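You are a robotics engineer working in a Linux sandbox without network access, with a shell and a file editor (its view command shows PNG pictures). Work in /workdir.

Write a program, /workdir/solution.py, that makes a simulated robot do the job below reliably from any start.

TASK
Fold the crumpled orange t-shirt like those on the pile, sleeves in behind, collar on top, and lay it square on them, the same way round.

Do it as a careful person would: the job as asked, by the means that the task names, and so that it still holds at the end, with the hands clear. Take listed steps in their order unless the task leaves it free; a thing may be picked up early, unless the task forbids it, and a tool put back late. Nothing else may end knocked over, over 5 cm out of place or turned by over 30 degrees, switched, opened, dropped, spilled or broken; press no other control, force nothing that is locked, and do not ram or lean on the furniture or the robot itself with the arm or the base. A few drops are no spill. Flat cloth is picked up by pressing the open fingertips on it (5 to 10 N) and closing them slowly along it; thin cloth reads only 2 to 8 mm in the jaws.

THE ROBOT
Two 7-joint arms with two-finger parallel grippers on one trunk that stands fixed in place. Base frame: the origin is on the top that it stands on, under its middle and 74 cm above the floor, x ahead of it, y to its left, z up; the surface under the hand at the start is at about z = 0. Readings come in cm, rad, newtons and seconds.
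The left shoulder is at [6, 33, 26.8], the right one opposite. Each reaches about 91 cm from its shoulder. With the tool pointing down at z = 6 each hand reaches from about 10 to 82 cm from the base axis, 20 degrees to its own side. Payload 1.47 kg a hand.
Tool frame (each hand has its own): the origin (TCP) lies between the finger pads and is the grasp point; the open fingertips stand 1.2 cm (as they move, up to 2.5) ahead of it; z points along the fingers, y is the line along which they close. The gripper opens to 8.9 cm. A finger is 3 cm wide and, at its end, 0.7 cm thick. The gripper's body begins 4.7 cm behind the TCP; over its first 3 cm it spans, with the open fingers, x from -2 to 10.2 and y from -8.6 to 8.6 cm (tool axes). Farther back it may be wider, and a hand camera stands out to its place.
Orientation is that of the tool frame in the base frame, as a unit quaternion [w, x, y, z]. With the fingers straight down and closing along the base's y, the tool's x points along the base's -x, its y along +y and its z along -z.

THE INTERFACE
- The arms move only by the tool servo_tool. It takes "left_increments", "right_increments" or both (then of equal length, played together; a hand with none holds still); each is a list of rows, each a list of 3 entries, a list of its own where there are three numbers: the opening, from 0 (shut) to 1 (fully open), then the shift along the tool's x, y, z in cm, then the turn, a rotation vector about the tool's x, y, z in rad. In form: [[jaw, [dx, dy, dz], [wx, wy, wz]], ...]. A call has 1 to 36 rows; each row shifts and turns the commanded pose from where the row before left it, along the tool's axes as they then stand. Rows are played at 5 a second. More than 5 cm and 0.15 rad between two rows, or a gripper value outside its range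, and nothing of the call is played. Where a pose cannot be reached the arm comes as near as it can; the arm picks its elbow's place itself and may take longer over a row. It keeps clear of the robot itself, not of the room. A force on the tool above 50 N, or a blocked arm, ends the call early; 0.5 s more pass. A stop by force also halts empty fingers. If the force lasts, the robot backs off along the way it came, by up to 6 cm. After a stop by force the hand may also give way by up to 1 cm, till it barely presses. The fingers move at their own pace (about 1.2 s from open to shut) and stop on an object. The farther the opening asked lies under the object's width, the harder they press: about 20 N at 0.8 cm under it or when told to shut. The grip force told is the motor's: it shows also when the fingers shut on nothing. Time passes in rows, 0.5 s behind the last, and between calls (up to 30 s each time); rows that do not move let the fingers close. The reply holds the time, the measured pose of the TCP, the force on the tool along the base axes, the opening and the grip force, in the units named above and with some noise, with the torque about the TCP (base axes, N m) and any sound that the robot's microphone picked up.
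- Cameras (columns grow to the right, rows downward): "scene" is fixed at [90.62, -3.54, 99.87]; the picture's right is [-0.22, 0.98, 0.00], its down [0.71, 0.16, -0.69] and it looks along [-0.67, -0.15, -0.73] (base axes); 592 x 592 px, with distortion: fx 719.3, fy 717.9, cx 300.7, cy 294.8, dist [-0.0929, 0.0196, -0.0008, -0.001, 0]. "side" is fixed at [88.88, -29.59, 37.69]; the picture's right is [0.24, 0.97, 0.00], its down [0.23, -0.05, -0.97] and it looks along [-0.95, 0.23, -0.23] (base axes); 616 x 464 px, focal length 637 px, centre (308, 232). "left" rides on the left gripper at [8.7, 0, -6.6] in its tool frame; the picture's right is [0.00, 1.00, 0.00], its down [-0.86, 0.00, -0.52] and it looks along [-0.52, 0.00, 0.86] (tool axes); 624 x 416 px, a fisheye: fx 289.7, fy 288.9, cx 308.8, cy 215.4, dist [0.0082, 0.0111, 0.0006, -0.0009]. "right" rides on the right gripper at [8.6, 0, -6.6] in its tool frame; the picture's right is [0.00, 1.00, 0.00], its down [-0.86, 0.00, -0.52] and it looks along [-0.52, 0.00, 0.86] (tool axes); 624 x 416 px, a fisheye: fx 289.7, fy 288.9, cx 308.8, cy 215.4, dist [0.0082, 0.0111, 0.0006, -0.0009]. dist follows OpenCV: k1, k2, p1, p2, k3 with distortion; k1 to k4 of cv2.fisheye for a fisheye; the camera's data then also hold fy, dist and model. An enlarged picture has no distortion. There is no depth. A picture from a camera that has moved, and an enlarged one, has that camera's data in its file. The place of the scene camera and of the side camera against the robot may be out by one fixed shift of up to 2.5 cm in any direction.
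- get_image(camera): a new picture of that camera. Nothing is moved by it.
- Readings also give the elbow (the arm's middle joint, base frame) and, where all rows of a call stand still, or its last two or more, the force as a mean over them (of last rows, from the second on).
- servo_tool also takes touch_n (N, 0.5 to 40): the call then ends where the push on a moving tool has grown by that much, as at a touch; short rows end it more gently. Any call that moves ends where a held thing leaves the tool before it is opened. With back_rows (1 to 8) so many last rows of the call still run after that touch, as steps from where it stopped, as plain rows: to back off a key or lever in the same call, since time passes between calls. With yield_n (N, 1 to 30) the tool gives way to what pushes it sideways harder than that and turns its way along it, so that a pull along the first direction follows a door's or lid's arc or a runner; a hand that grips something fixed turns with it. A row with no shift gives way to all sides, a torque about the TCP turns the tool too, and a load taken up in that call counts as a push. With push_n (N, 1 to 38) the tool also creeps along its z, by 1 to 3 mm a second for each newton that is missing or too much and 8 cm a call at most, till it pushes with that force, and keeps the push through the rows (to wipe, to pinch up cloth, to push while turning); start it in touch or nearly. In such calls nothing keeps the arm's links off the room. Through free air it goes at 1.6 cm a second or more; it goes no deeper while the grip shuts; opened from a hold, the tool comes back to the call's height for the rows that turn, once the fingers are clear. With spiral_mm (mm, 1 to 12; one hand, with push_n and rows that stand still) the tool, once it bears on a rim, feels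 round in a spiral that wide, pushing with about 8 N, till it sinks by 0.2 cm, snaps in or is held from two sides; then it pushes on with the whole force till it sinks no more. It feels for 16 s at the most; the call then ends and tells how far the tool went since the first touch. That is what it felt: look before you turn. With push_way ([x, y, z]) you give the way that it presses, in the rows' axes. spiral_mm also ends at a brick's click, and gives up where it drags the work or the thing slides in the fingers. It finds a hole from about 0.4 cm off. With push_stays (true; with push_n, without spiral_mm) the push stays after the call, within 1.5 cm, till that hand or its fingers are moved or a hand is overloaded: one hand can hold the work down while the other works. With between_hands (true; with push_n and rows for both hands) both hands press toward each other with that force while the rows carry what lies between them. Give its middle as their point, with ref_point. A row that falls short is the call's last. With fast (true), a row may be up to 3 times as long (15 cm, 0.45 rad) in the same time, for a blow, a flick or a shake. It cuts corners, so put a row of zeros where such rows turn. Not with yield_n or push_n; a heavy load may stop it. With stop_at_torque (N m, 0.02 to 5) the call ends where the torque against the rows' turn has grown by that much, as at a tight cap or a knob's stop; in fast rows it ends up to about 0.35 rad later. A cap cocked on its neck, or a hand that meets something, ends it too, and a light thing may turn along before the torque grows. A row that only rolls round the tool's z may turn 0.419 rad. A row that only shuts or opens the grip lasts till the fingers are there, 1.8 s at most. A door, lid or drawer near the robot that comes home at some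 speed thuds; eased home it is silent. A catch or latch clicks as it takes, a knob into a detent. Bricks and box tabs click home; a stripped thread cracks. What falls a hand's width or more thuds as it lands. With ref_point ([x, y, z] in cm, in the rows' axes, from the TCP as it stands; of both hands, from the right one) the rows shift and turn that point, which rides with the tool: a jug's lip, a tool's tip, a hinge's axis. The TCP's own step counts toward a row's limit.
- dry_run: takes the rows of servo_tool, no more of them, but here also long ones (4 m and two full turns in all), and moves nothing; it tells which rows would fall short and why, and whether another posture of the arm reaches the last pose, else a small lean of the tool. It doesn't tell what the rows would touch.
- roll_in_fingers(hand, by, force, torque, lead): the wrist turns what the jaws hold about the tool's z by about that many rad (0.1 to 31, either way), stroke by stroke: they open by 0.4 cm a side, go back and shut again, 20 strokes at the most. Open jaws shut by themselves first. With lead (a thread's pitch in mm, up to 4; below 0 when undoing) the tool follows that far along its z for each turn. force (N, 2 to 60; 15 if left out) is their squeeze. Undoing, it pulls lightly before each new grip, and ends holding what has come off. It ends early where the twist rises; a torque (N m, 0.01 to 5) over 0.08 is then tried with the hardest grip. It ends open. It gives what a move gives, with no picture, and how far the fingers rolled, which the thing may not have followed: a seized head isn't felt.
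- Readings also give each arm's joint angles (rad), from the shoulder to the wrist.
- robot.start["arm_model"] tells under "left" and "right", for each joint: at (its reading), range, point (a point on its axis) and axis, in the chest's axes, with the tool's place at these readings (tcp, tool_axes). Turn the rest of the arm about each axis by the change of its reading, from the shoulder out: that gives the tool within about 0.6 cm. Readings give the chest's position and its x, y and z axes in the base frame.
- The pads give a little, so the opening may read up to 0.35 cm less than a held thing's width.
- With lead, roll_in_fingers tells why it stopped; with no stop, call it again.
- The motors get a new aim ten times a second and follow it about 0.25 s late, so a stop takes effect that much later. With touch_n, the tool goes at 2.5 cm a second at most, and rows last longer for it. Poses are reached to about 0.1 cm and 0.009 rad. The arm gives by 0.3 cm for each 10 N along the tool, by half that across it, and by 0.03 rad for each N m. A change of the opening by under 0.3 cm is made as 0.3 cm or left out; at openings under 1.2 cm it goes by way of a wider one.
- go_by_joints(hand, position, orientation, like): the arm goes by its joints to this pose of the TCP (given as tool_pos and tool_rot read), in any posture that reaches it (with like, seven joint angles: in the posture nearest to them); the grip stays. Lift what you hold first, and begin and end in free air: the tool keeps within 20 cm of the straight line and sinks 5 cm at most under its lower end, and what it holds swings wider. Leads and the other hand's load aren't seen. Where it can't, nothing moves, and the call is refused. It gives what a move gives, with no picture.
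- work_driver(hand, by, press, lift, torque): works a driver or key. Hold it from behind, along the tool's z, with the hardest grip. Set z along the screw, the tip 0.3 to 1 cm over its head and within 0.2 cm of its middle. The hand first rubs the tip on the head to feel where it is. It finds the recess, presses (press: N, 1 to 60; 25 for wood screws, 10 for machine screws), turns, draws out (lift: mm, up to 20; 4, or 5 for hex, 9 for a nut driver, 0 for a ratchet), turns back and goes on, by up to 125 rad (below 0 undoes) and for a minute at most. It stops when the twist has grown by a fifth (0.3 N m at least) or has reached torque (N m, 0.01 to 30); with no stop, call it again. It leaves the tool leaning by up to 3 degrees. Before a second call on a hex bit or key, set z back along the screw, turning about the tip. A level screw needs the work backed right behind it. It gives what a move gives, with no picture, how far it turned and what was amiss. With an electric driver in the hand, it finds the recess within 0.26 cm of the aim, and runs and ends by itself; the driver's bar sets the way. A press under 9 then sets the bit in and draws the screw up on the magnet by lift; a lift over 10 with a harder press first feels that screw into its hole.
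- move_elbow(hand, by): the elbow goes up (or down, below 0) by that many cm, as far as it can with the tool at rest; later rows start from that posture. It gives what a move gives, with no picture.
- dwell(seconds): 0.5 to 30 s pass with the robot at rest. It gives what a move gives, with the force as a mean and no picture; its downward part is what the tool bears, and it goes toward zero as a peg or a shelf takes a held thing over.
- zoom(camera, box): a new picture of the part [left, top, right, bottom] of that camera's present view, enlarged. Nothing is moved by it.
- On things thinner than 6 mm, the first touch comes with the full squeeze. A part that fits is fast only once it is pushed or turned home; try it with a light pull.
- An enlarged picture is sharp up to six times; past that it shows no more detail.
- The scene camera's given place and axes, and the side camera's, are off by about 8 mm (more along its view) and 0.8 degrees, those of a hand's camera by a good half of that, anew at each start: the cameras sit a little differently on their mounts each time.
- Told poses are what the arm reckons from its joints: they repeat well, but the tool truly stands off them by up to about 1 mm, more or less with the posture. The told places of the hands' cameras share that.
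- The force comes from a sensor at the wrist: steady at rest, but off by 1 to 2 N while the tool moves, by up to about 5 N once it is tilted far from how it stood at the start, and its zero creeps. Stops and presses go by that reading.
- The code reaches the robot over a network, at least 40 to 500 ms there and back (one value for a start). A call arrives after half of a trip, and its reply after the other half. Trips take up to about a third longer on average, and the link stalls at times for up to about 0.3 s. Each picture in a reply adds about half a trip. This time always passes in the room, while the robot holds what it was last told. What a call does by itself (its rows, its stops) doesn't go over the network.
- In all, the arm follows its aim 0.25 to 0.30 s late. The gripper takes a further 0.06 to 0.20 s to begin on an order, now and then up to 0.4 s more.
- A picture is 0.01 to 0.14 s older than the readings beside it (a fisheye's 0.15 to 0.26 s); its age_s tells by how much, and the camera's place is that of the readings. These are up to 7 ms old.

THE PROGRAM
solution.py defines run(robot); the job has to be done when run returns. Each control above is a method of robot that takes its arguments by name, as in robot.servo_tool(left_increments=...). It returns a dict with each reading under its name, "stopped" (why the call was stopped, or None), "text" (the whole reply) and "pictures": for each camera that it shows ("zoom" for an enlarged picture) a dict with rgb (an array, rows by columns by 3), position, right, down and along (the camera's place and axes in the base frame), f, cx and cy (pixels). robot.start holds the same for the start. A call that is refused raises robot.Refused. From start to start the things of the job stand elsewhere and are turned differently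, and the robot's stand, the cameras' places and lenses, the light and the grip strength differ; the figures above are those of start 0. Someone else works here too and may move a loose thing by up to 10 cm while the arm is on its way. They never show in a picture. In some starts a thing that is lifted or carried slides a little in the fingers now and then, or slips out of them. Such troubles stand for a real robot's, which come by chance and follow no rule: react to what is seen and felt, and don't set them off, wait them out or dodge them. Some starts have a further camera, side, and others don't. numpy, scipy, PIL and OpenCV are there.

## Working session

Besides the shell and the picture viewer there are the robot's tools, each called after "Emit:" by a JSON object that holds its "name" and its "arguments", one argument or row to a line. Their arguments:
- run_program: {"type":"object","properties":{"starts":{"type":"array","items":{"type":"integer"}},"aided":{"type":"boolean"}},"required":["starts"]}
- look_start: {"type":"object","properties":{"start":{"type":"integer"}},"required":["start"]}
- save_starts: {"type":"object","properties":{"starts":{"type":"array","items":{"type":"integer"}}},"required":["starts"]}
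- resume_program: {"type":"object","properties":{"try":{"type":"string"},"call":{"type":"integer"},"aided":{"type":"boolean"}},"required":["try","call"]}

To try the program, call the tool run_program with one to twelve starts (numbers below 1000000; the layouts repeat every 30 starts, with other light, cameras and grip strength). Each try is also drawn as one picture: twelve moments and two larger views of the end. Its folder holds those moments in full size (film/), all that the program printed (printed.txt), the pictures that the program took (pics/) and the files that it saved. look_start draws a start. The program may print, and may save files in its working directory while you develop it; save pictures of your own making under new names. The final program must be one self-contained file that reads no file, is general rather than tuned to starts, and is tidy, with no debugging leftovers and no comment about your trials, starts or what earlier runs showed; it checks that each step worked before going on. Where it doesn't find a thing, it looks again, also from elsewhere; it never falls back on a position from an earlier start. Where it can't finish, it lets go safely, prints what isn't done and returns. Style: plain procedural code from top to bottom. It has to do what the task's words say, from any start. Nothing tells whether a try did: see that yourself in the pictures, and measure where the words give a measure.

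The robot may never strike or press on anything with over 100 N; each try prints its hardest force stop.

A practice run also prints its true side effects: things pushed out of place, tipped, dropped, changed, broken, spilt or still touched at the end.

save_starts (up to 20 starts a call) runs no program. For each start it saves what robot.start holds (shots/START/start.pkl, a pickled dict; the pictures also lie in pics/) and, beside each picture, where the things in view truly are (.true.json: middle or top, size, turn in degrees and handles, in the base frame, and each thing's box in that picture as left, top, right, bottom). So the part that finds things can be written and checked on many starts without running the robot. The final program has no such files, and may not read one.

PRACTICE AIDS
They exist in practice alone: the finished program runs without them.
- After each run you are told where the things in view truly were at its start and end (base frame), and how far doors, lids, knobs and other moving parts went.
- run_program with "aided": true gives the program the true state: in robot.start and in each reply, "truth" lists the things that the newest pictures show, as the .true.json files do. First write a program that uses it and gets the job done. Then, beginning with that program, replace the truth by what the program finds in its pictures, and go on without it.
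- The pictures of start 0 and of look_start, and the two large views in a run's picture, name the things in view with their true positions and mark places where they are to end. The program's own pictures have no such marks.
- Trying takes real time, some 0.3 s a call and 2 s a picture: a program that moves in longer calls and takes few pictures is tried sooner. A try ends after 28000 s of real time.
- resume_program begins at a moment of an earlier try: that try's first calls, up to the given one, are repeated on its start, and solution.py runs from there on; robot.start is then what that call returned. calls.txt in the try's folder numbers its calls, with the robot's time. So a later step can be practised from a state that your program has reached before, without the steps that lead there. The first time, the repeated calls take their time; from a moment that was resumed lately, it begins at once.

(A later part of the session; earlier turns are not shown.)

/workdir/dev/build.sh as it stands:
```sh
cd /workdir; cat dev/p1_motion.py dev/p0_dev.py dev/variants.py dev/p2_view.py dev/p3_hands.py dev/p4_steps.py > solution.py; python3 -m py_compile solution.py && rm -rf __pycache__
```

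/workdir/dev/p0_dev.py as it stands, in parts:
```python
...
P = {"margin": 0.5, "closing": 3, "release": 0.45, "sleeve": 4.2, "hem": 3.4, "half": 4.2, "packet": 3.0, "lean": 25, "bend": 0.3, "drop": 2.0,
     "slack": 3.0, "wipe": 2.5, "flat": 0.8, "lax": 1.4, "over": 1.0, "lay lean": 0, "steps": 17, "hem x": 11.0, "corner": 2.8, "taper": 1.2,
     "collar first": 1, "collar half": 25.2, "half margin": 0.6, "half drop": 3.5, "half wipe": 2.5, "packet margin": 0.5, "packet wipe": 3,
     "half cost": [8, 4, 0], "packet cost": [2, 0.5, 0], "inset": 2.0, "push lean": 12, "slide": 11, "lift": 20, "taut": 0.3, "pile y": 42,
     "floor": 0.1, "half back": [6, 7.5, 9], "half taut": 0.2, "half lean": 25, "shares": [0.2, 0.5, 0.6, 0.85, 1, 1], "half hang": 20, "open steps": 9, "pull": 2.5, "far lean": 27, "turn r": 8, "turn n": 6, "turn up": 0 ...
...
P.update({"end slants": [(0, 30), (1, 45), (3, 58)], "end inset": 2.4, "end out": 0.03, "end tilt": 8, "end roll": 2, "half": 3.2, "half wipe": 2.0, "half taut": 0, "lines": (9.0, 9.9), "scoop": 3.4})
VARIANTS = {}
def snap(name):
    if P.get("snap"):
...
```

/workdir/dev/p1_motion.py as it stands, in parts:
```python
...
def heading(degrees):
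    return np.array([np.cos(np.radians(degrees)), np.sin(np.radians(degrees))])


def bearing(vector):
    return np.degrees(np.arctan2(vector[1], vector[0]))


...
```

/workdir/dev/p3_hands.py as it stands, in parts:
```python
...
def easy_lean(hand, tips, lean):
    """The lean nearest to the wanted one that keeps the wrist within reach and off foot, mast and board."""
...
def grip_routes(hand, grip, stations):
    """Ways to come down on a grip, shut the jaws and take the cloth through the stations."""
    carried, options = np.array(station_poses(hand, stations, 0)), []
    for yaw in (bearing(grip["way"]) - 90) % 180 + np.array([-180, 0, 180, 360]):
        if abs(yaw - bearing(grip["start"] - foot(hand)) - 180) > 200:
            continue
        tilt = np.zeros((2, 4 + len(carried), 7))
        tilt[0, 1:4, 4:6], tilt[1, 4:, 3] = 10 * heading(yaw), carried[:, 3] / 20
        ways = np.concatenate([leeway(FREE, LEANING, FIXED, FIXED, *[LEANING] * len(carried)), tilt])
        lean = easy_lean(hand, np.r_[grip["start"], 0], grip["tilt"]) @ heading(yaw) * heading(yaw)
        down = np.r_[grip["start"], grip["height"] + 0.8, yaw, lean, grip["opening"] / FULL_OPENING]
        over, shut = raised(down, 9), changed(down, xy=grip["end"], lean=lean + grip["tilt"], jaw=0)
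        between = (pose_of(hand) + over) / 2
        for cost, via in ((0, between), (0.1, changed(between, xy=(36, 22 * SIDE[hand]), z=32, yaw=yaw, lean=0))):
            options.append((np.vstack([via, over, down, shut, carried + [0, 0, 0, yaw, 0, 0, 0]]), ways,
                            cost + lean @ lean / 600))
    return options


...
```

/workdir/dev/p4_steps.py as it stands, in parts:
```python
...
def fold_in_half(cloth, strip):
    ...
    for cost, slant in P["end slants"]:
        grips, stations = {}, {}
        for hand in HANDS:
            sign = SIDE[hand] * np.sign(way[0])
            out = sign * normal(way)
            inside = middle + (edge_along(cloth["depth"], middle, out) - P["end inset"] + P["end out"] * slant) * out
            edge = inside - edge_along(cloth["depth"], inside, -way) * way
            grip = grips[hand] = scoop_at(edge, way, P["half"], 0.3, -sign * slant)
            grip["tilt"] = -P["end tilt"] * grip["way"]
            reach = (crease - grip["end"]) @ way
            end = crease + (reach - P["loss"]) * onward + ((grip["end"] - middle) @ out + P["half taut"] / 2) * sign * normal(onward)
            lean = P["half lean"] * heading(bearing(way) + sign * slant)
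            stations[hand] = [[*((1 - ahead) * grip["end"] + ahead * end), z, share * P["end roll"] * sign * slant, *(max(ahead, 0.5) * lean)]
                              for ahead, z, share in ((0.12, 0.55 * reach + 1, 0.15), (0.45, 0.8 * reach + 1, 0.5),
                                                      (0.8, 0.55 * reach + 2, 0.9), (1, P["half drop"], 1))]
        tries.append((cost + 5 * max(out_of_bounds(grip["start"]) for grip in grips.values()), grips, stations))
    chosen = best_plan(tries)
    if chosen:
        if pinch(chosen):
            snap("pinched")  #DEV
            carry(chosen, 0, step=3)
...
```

View /workdir/dev/a.png

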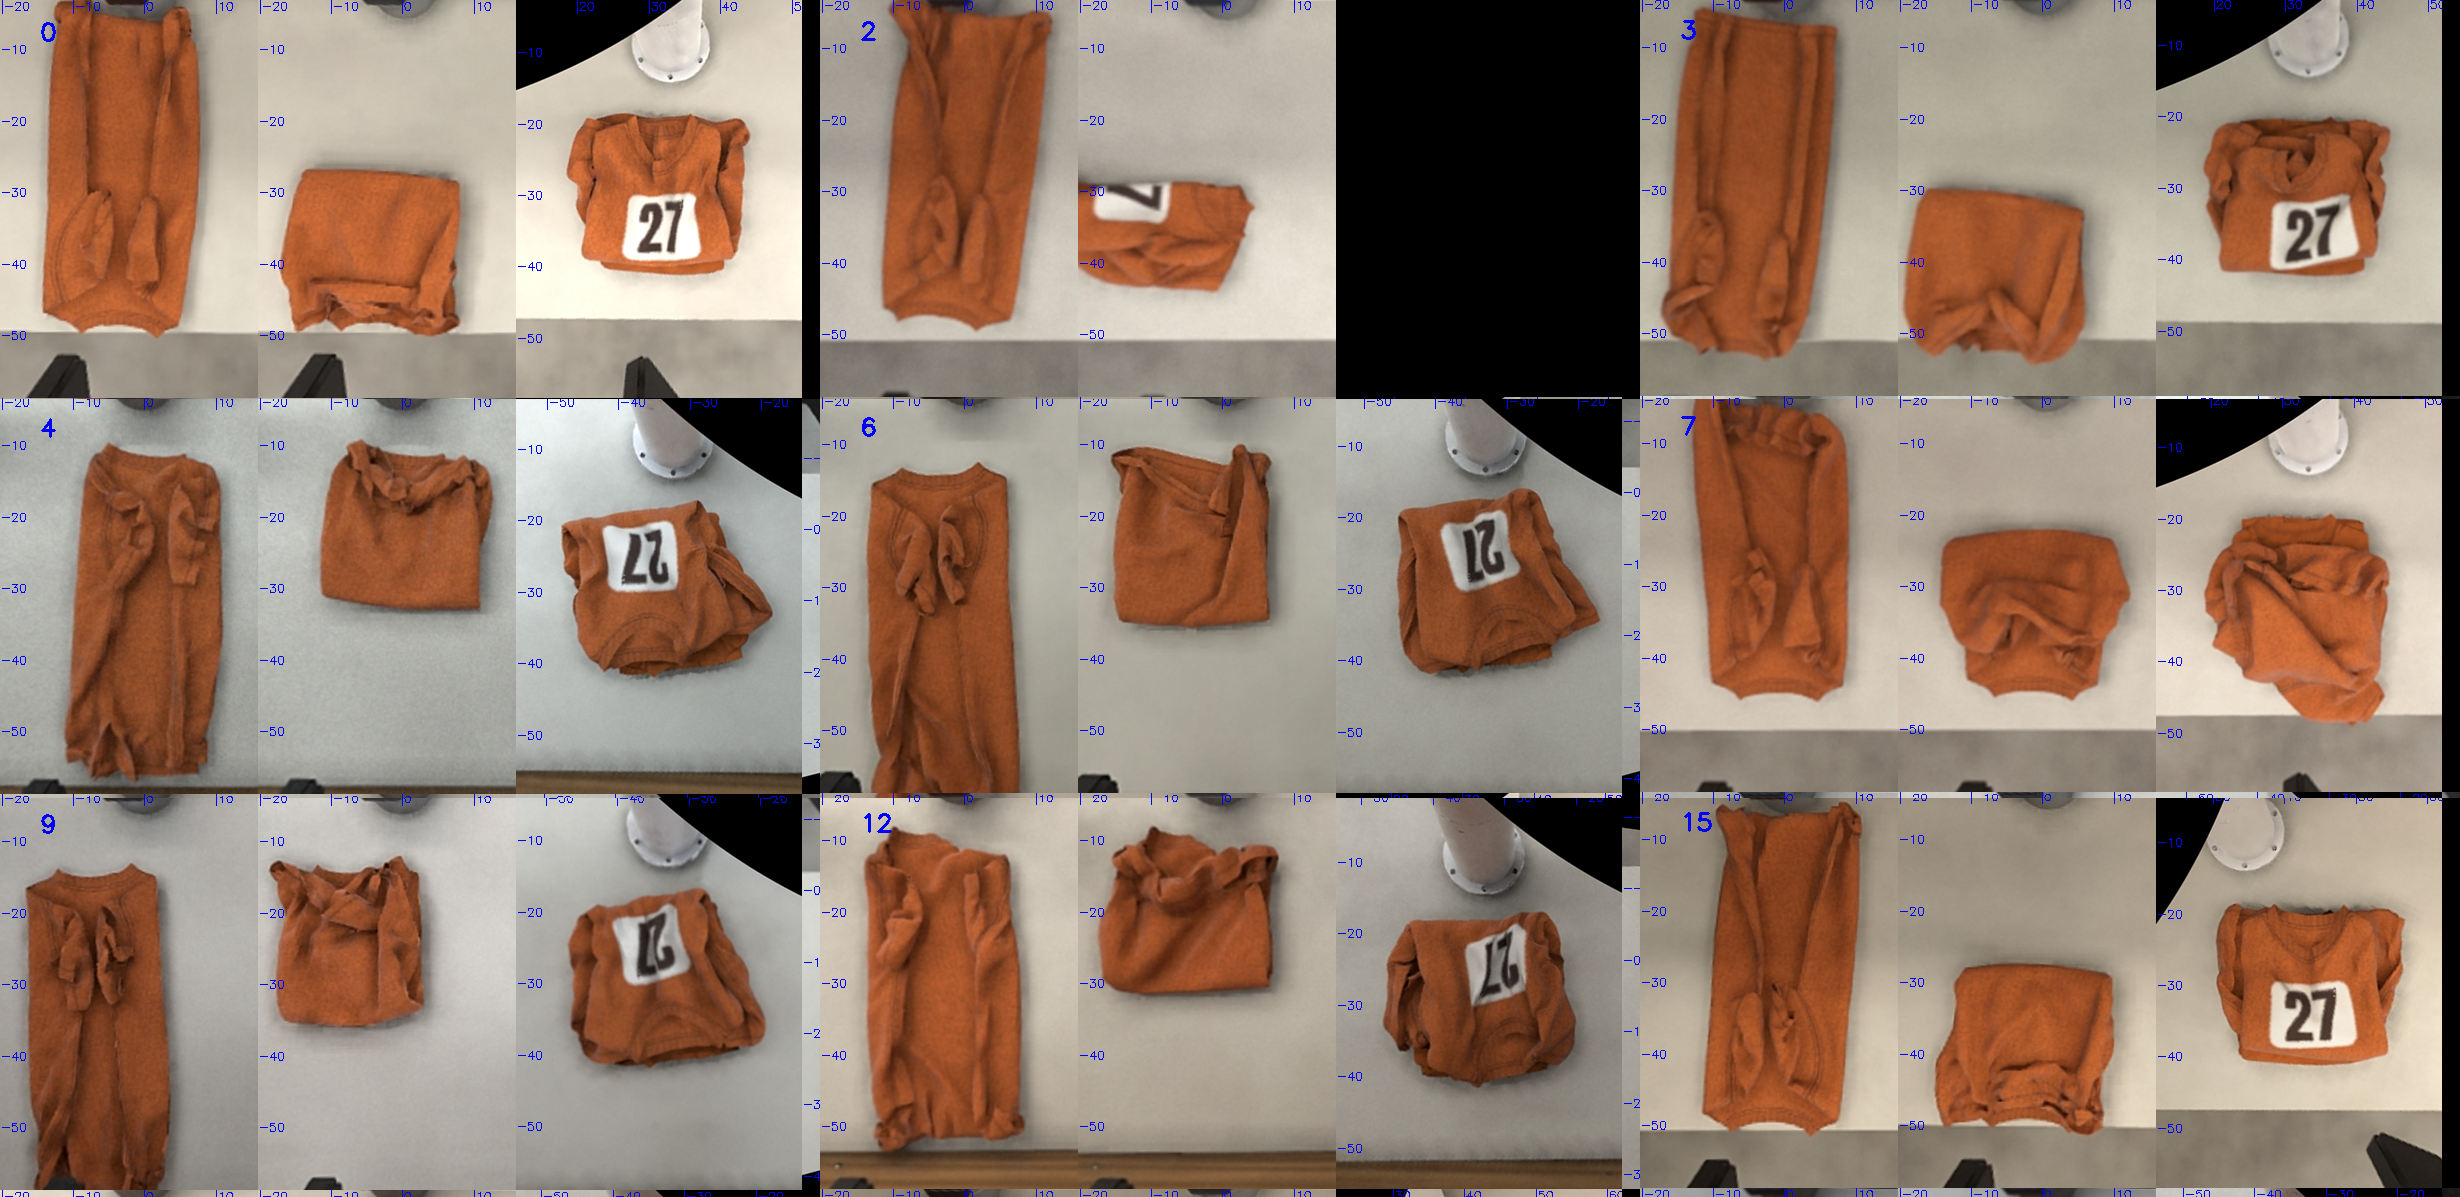

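```bash
cd /workdir; cp dev/p3_hands.py dev/p3_036.py; cp dev/p4_steps.py dev/p4_e1.py
python3 - <<'E'
import re
p='/workdir/dev/p3_hands.py'; s=open(p).read()
s=s.replace('''lean = easy_lean(hand, np.r_[grip["start"], 0], grip["tilt"]) @ heading(yaw) * heading(yaw)''','''lean = easy_lean(hand, np.r_[grip["start"], 0], grip["tilt"] + grip.get("lean", 0)) @ heading(yaw) * heading(yaw)''')
open(p,'w').write(s)
p='/workdir/dev/p4_steps.py'; s=open(p).read()
s=s.replace('''            grip["tilt"] = -P["end tilt"] * grip["way"]
''','''            grip["tilt"], grip["lean"] = -P["end tilt"] * grip["way"], P["end lean"] * heading(bearing(out) - sign * slant)
''')
s=s.replace('''            lean = P["half lean"] * heading(bearing(way) + sign * slant)
''','''            lean = P["half lean"] * way
''')
s=s.replace('''*(max(ahead, 0.5) * lean)]''','''*(max(ahead, 0.5) * lean + P["carry lean"] * out)]''')
open(p,'w').write(s)
E
cat >> dev/p0_dev.py <<'E'
E
python3 - <<'E'
p='/workdir/dev/p0_dev.py'; s=open(p).read()
s=s.replace('VARIANTS = {}\n','P.update({"end lean": 25, "carry lean": 25, "end roll": 0, "end out": 0.0, "end inset": 3.0, "end slants": [(0, 0), (1, 20)]})\nVARIANTS = {}\n',1)
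open(p,'w').write(s)
E
tail -3 dev/p0_dev.py | cut -c1-100; sh dev/build.sh
for pp in '{}' '{"hem x":12.7}' '{"end tilt":0,"end lean":32}'; do echo "== $pp"; PP="$pp" python3 dev/synth.py h A32 A42 B53 2>&1 | cut -c1-200; done
```

```text
    W["sid"] = int(np.argmin(np.linalg.norm(np.array(IDS) - p, axis=1)))
    P.update(VARIANTS.get(W["sid"], {}))
IDS = [[38.83, 5.23, 32.39, 40.5, -36.6, 28.96], [46.22, 2.26, 30.47, 34.26, -31.12, 35.69], [38.93,
== {}
A32 (np.float64(-45.0), np.float64(20.5))
  hem [ 5.7 -1.3] along [ 1.   -0.08]
        plan ['left', 'right'] room -2.2 cost 13.1 it5 bend 24.4 Ljoints 2.1@4 Lmast -0.7@3 Rself 2.0@3 Rmast 0.3@3 Rwalls 1.8@3 = -2.2@3 tilts [3, 5]
        plan ['left', 'right'] room -2.4 cost 13.0 it2 bend 7.9 Ljoints 1.6@3 Lmast 0.1@3 Lwalls -0.4@1 Rself -2.3@3 Rmast -2.4@3 Rwalls -2.2@1 = -1.8@2 tilts [22, 3]
   half0 False open cpu 5.3 sim 1.3 miss 0.0 q6 2.04 q3 0.1
        plan ['left', 'right'] room -2.5 cost 12.3 it3 bend 11.4 Ljoints 1.0@4 Lmast 1.0@3 Lwalls 1.5@1 Rself 1.6@3 Rmast 2.0@3 Rwalls 1.3@3 = -2.5@2 tilts [3, 6]
        plan ['left', 'right'] room -0.4 cost 9.1 it3 bend 11.2 Ljoints 1.9@2 Lwalls 2.0@1 Rself 0.1@3 Rmast -0.2@3 Rwalls 0.6@1 = -0.4@2 tilts [28, 0]
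   half3 False open cpu 5.6 sim 1.3 miss 0.0 q6 2.04 q3 0.1
A42 (np.float64(-45.0), np.float64(30.5))
  hem [5.7 0. ] along [1. 0.]
        plan ['left', 'right'] room -2.2 cost 11.9 it4 bend 12.9 Lmast -0.1@3 Lwalls 1.8@3 Rself 1.8@3 Rmast 0.1@3 Rwalls 2.0@3 = -2.2@3 tilts [4, 2]
        plan ['left', 'right'] room -3.4 cost 14.1 it1 bend 3.2 Lmast -3.0@3 Lwalls -0.2@3 Rself -0.2@3 Rmast -3.0@3 Rwalls -1.2@1 = -3.4@4 tilts [2, 1]
   half0 False open cpu 6.1 sim 1.3 miss 0.0 q6 2.04 q3 0.0
        plan ['left', 'right'] room -2.5 cost 11.7 it2 bend 5.4 Ljoints 2.2@4 Lmast 1.3@3 Lwalls 0.8@1 Rself 1.2@3 Rmast 1.8@3 Rwalls 0.8@1 = -2.5@4 tilts [6, 2]
        plan ['left', 'right'] room -2.8 cost 13.0 it1 bend 2.2 Lmast -0.4@3 Lwalls -0.3@1 Rself 0.1@3 Rmast -0.4@3 Rwalls -0.8@1 = -2.8@3 tilts [2, 2]
   half3 False open cpu 5.7 sim 1.3 miss 0.0 q6 2.04 q3 0.0
B53 (np.float64(-45.0), np.float64(22.45))
  hem [52.  -3.1] along [-1.  0.]
        plan ['left', 'right'] room -3.0 cost 14.1 it0 bend 0.0 Lwalls -3.0@1 Rself 0.9@7 Rwalls -3.0@1 = -0.5@7 tilts [24, 25]
        plan ['left', 'right'] room -0.8 cost 11.9 it1 bend 1.8 Lwalls -0.8@1 Rself -0.6@7 Rmast 1.8@7 Rwalls -0.6@2 = -0.6@7 tilts [37, 38]
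   half0 False open cpu 6.8 sim 1.3 miss 0.0 q6 2.04 q3 0.2
        plan ['left', 'right'] room 0.0 cost 9.5 it3 bend 13.8 Ljoints 2.1@1 Lself 2.1@7 Lmast 1.2@7 Lwalls 0.0@3 Rwalls 0.1@3 = 0.6@7 tilts [27, 33]
        plan ['left', 'right'] room -0.3 cost 12.7 it6 bend 24.2 Ljoints 0.7@7 Lself 1.1@7 Rjoints 1.6@6 Rself -0.3@7 Rmast 2.2@7 = 1.5@7 tilts [38, 40]
   half3 False open cpu 5.1 sim 1.3 miss 0.0 q6 2.04 q3 0.2
== {"hem x":12.7}
A32 (np.float64(-45.0), np.float64(20.5))
  hem [ 9.7 -1.3] along [ 1.   -0.08]
        plan ['left', 'right'] room -2.4 cost 11.7 it2 bend 5.8 Ljoints 2.2@4 Lwalls 0.8@1 Rself 0.3@3 Rwalls 0.2@1 = -2.4@3 tilts [0, 0]
        plan ['left', 'right'] room 0.8 cost 7.4 it3 bend 13.5 Ljoints 1.9@2 Rself 0.8@3 Rmast 0.8@3 Rwalls 1.6@1 = 1.7@2 tilts [38, 0]
   half0 True open cpu 6.1 sim 16.9 miss 0.0 q6 0.34 q3 1.0
        plan ['left', 'right'] room 0.9 cost 6.7 it8 bend 21.2 Lself 0.9@3 Lwalls 1.8@1 Rjoints 1.9@4 Rself 2.2@4 = 1.3@3 tilts [40, 3]
        plan ['left', 'right'] room 2.6 cost 3.7 it6 bend 12.9  tilts [43, 0]
   half3 True open cpu 3.8 sim 16.7 miss 0.0 q6 0.30 q3 0.7
A42 (np.float64(-45.0), np.float64(30.5))
  hem [9.7 0. ] along [1. 0.]
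        plan ['left', 'right'] room -2.3 cost 11.9 it5 bend 12.0 Ljoints 1.9@4 Rself 1.6@3 = -2.3@3 tilts [2, 2]
        plan ['left', 'right'] room 1.2 cost 6.8 it5 bend 16.7 Ljoints 1.3@2 Lself 2.1@3 Rjoints 1.2@3 Rself 1.3@3 Rmast 1.7@3 = 1.7@2 tilts [34, 10]
   half0 True open cpu 6.3 sim 17.5 miss 0.0 q6 0.08 q3 0.6
        plan ['left', 'right'] room -2.9 cost 12.3 it2 bend 3.3 Lwalls 1.6@1 Rself 2.2@3 Rwalls 1.2@1 = -2.9@3 tilts [5, 1]
        plan ['left', 'right'] room 1.7 cost 5.3 it6 bend 14.3 Ljoints 1.7@3 Rjoints 1.8@3 Rwalls 2.1@1 tilts [38, 6]
   half3 True open cpu 6.1 sim 16.5 miss 0.0 q6 0.15 q3 0.7
B53 (np.float64(-45.0), np.float64(22.45))
  hem [52.  -3.1] along [-1.  0.]
        plan ['left', 'right'] room -3.0 cost 14.1 it0 bend 0.0 Lwalls -3.0@1 Rself 0.9@7 Rwalls -3.0@1 = -0.5@7 tilts [24, 25]
        plan ['left', 'right'] room -0.8 cost 11.9 it1 bend 1.8 Lwalls -0.8@1 Rself -0.6@7 Rmast 1.8@7 Rwalls -0.6@2 = -0.6@7 tilts [37, 38]
   half0 False open cpu 8.6 sim 1.3 miss 0.0 q6 2.04 q3 0.2
        plan ['left', 'right'] room 0.0 cost 9.5 it3 bend 13.8 Ljoints 2.1@1 Lself 2.1@7 Lmast 1.2@7 Lwalls 0.0@3 Rwalls 0.1@3 = 0.6@7 tilts [27, 33]
        plan ['left', 'right'] room -0.3 cost 12.7 it6 bend 24.2 Ljoints 0.7@7 Lself 1.1@7 Rjoints 1.6@6 Rself -0.3@7 Rmast 2.2@7 = 1.5@7 tilts [38, 40]
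   half3 False open cpu 6.2 sim 1.3 miss 0.0 q6 2.04 q3 0.2
== {"end tilt":0,"end lean":32}
A32 (np.float64(-45.0), np.float64(20.5))
  hem [ 5.7 -1.3] along [ 1.   -0.08]
        plan ['left', 'right'] room -0.5 cost 9.9 it5 bend 26.5 Ljoints 1.9@2 Lself 1.4@2 Lwalls 2.1@1 Rmast 0.3@2 = -0.5@3 tilts [30, 8]
        plan ['left', 'right'] room -1.3 cost 12.2 it5 bend 19.6 Ljoints 1.4@2 Rjoints 1.1@2 Rself 1.4@2 Rmast -1.3@2 = 1.9@3 tilts [39, 8]
   half0 False open cpu 7.6 sim 1.3 miss 0.0 q6 2.04 q3 0.1
        plan ['left', 'right'] room -2.5 cost 12.3 it4 bend 12.6 Lmast 1.4@2 Lwalls 1.5@4 Rself 1.3@2 Rwalls 1.7@1 = -2.5@2 tilts [5, 2]
        plan ['left', 'right'] room 0.8 cost 8.3 it7 bend 13.7 Ljoints 2.1@2 Rjoints 2.1@2 Rmast 0.8@2 tilts [45, 5]
   half3 True open cpu 7.8 sim 16.5 miss 0.0 q6 0.35 q3 0.6
A42 (np.float64(-45.0), np.float64(30.5))
  hem [5.7 0. ] along [1. 0.]
        plan ['left', 'right'] room -2.9 cost 12.6 it2 bend 5.7 Ljoints 2.1@4 Lmast 0.9@2 Lwalls -0.5@1 Rself 0.2@2 Rmast 0.7@2 Rwalls -1.5@1 = -2.9@2 tilts [6, 2]
        plan ['left', 'right'] room -0.7 cost 11.1 it4 bend 15.0 Ljoints 0.6@2 Lself 1.3@2 Lmast 2.0@2 Rjoints 1.4@2 Rself -0.7@2 Rmast 0.1@2 Rwalls 2.2@1 = 0.8@3 tilts [28, 17]
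   half0 False open cpu 7.1 sim 1.3 miss 0.0 q6 2.04 q3 0.0
        plan ['left', 'right'] room -2.7 cost 12.3 it2 bend 5.7 Lmast 1.9@2 Lwalls -1.0@1 Rself 0.9@2 Rwalls -0.6@1 = -2.7@4 tilts [1, 0]
        plan ['left', 'right'] room 1.1 cost 7.7 it8 bend 18.2 Ljoints 1.1@2 Rjoints 2.0@2 Rself 1.1@2 Rmast 1.7@2 = 1.7@3 tilts [35, 13]
   half3 True open cpu 7.2 sim 17.5 miss 0.0 q6 0.24 q3 0.5
B53 (np.float64(-45.0), np.float64(22.45))
  hem [52.  -3.1] along [-1.  0.]
        plan ['left', 'right'] room -2.0 cost 13.7 it0 bend 0.0 Lmast 1.2@7 Lwalls -2.0@2 Rself -1.2@7 Rwalls -2.0@2 = -0.5@7 tilts [31, 32]
        plan ['left', 'right'] room -0.6 cost 12.2 it1 bend 2.3 Lwalls -0.6@2 Ltable 2.1@2 Rself -0.2@7 Rmast 1.7@7 Rwalls -0.5@2 = -0.4@7 tilts [38, 41]
   half0 False open cpu 5.9 sim 1.3 miss 0.0 q6 2.04 q3 0.2
        plan ['left', 'right'] room 1.0 cost 9.4 it4 bend 18.3 Lwalls 1.0@2 Rself 1.8@7 Rmast 1.8@7 Rwalls 1.0@2 = 1.8@7 tilts [33, 34]
        plan ['left', 'right'] room 1.0 cost 11.6 it7 bend 30.4 Ljoints 1.0@7 Lself 1.8@7 Lmast 2.2@7 Rjoints 1.8@7 Rself 1.3@7 = 1.8@7 tilts [39, 39]
   half3 True open cpu 5.5 sim 20.9 miss 0.0 q6 0.32 q3 1.4
```

```bash
cd /workdir; python3 - <<'E'
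import cv2,numpy as np,glob
rows=[]
for r in ('034','036'):
    ims=[]
    for k in ('s02_laid','s04_laid','s05_pinched','s06_laid'):
        im=cv2.imread(glob.glob('runs/%s_start15/%s.png'%(r,k))[0])
        a,b=im[:356],im[356:]
        ims.append(np.vstack([cv2.resize(x[70:300,40:360],None,fx=1.7,fy=1.7,interpolation=cv2.INTER_CUBIC) for x in (a,b)]))
    rows.append(np.hstack(ims))
im=np.vstack(rows).astype(float); im=np.clip(255*(im/255)**0.7,0,255).astype(np.uint8)
cv2.imwrite('dev/a.png',im)
E
```

```text
(no output)
```

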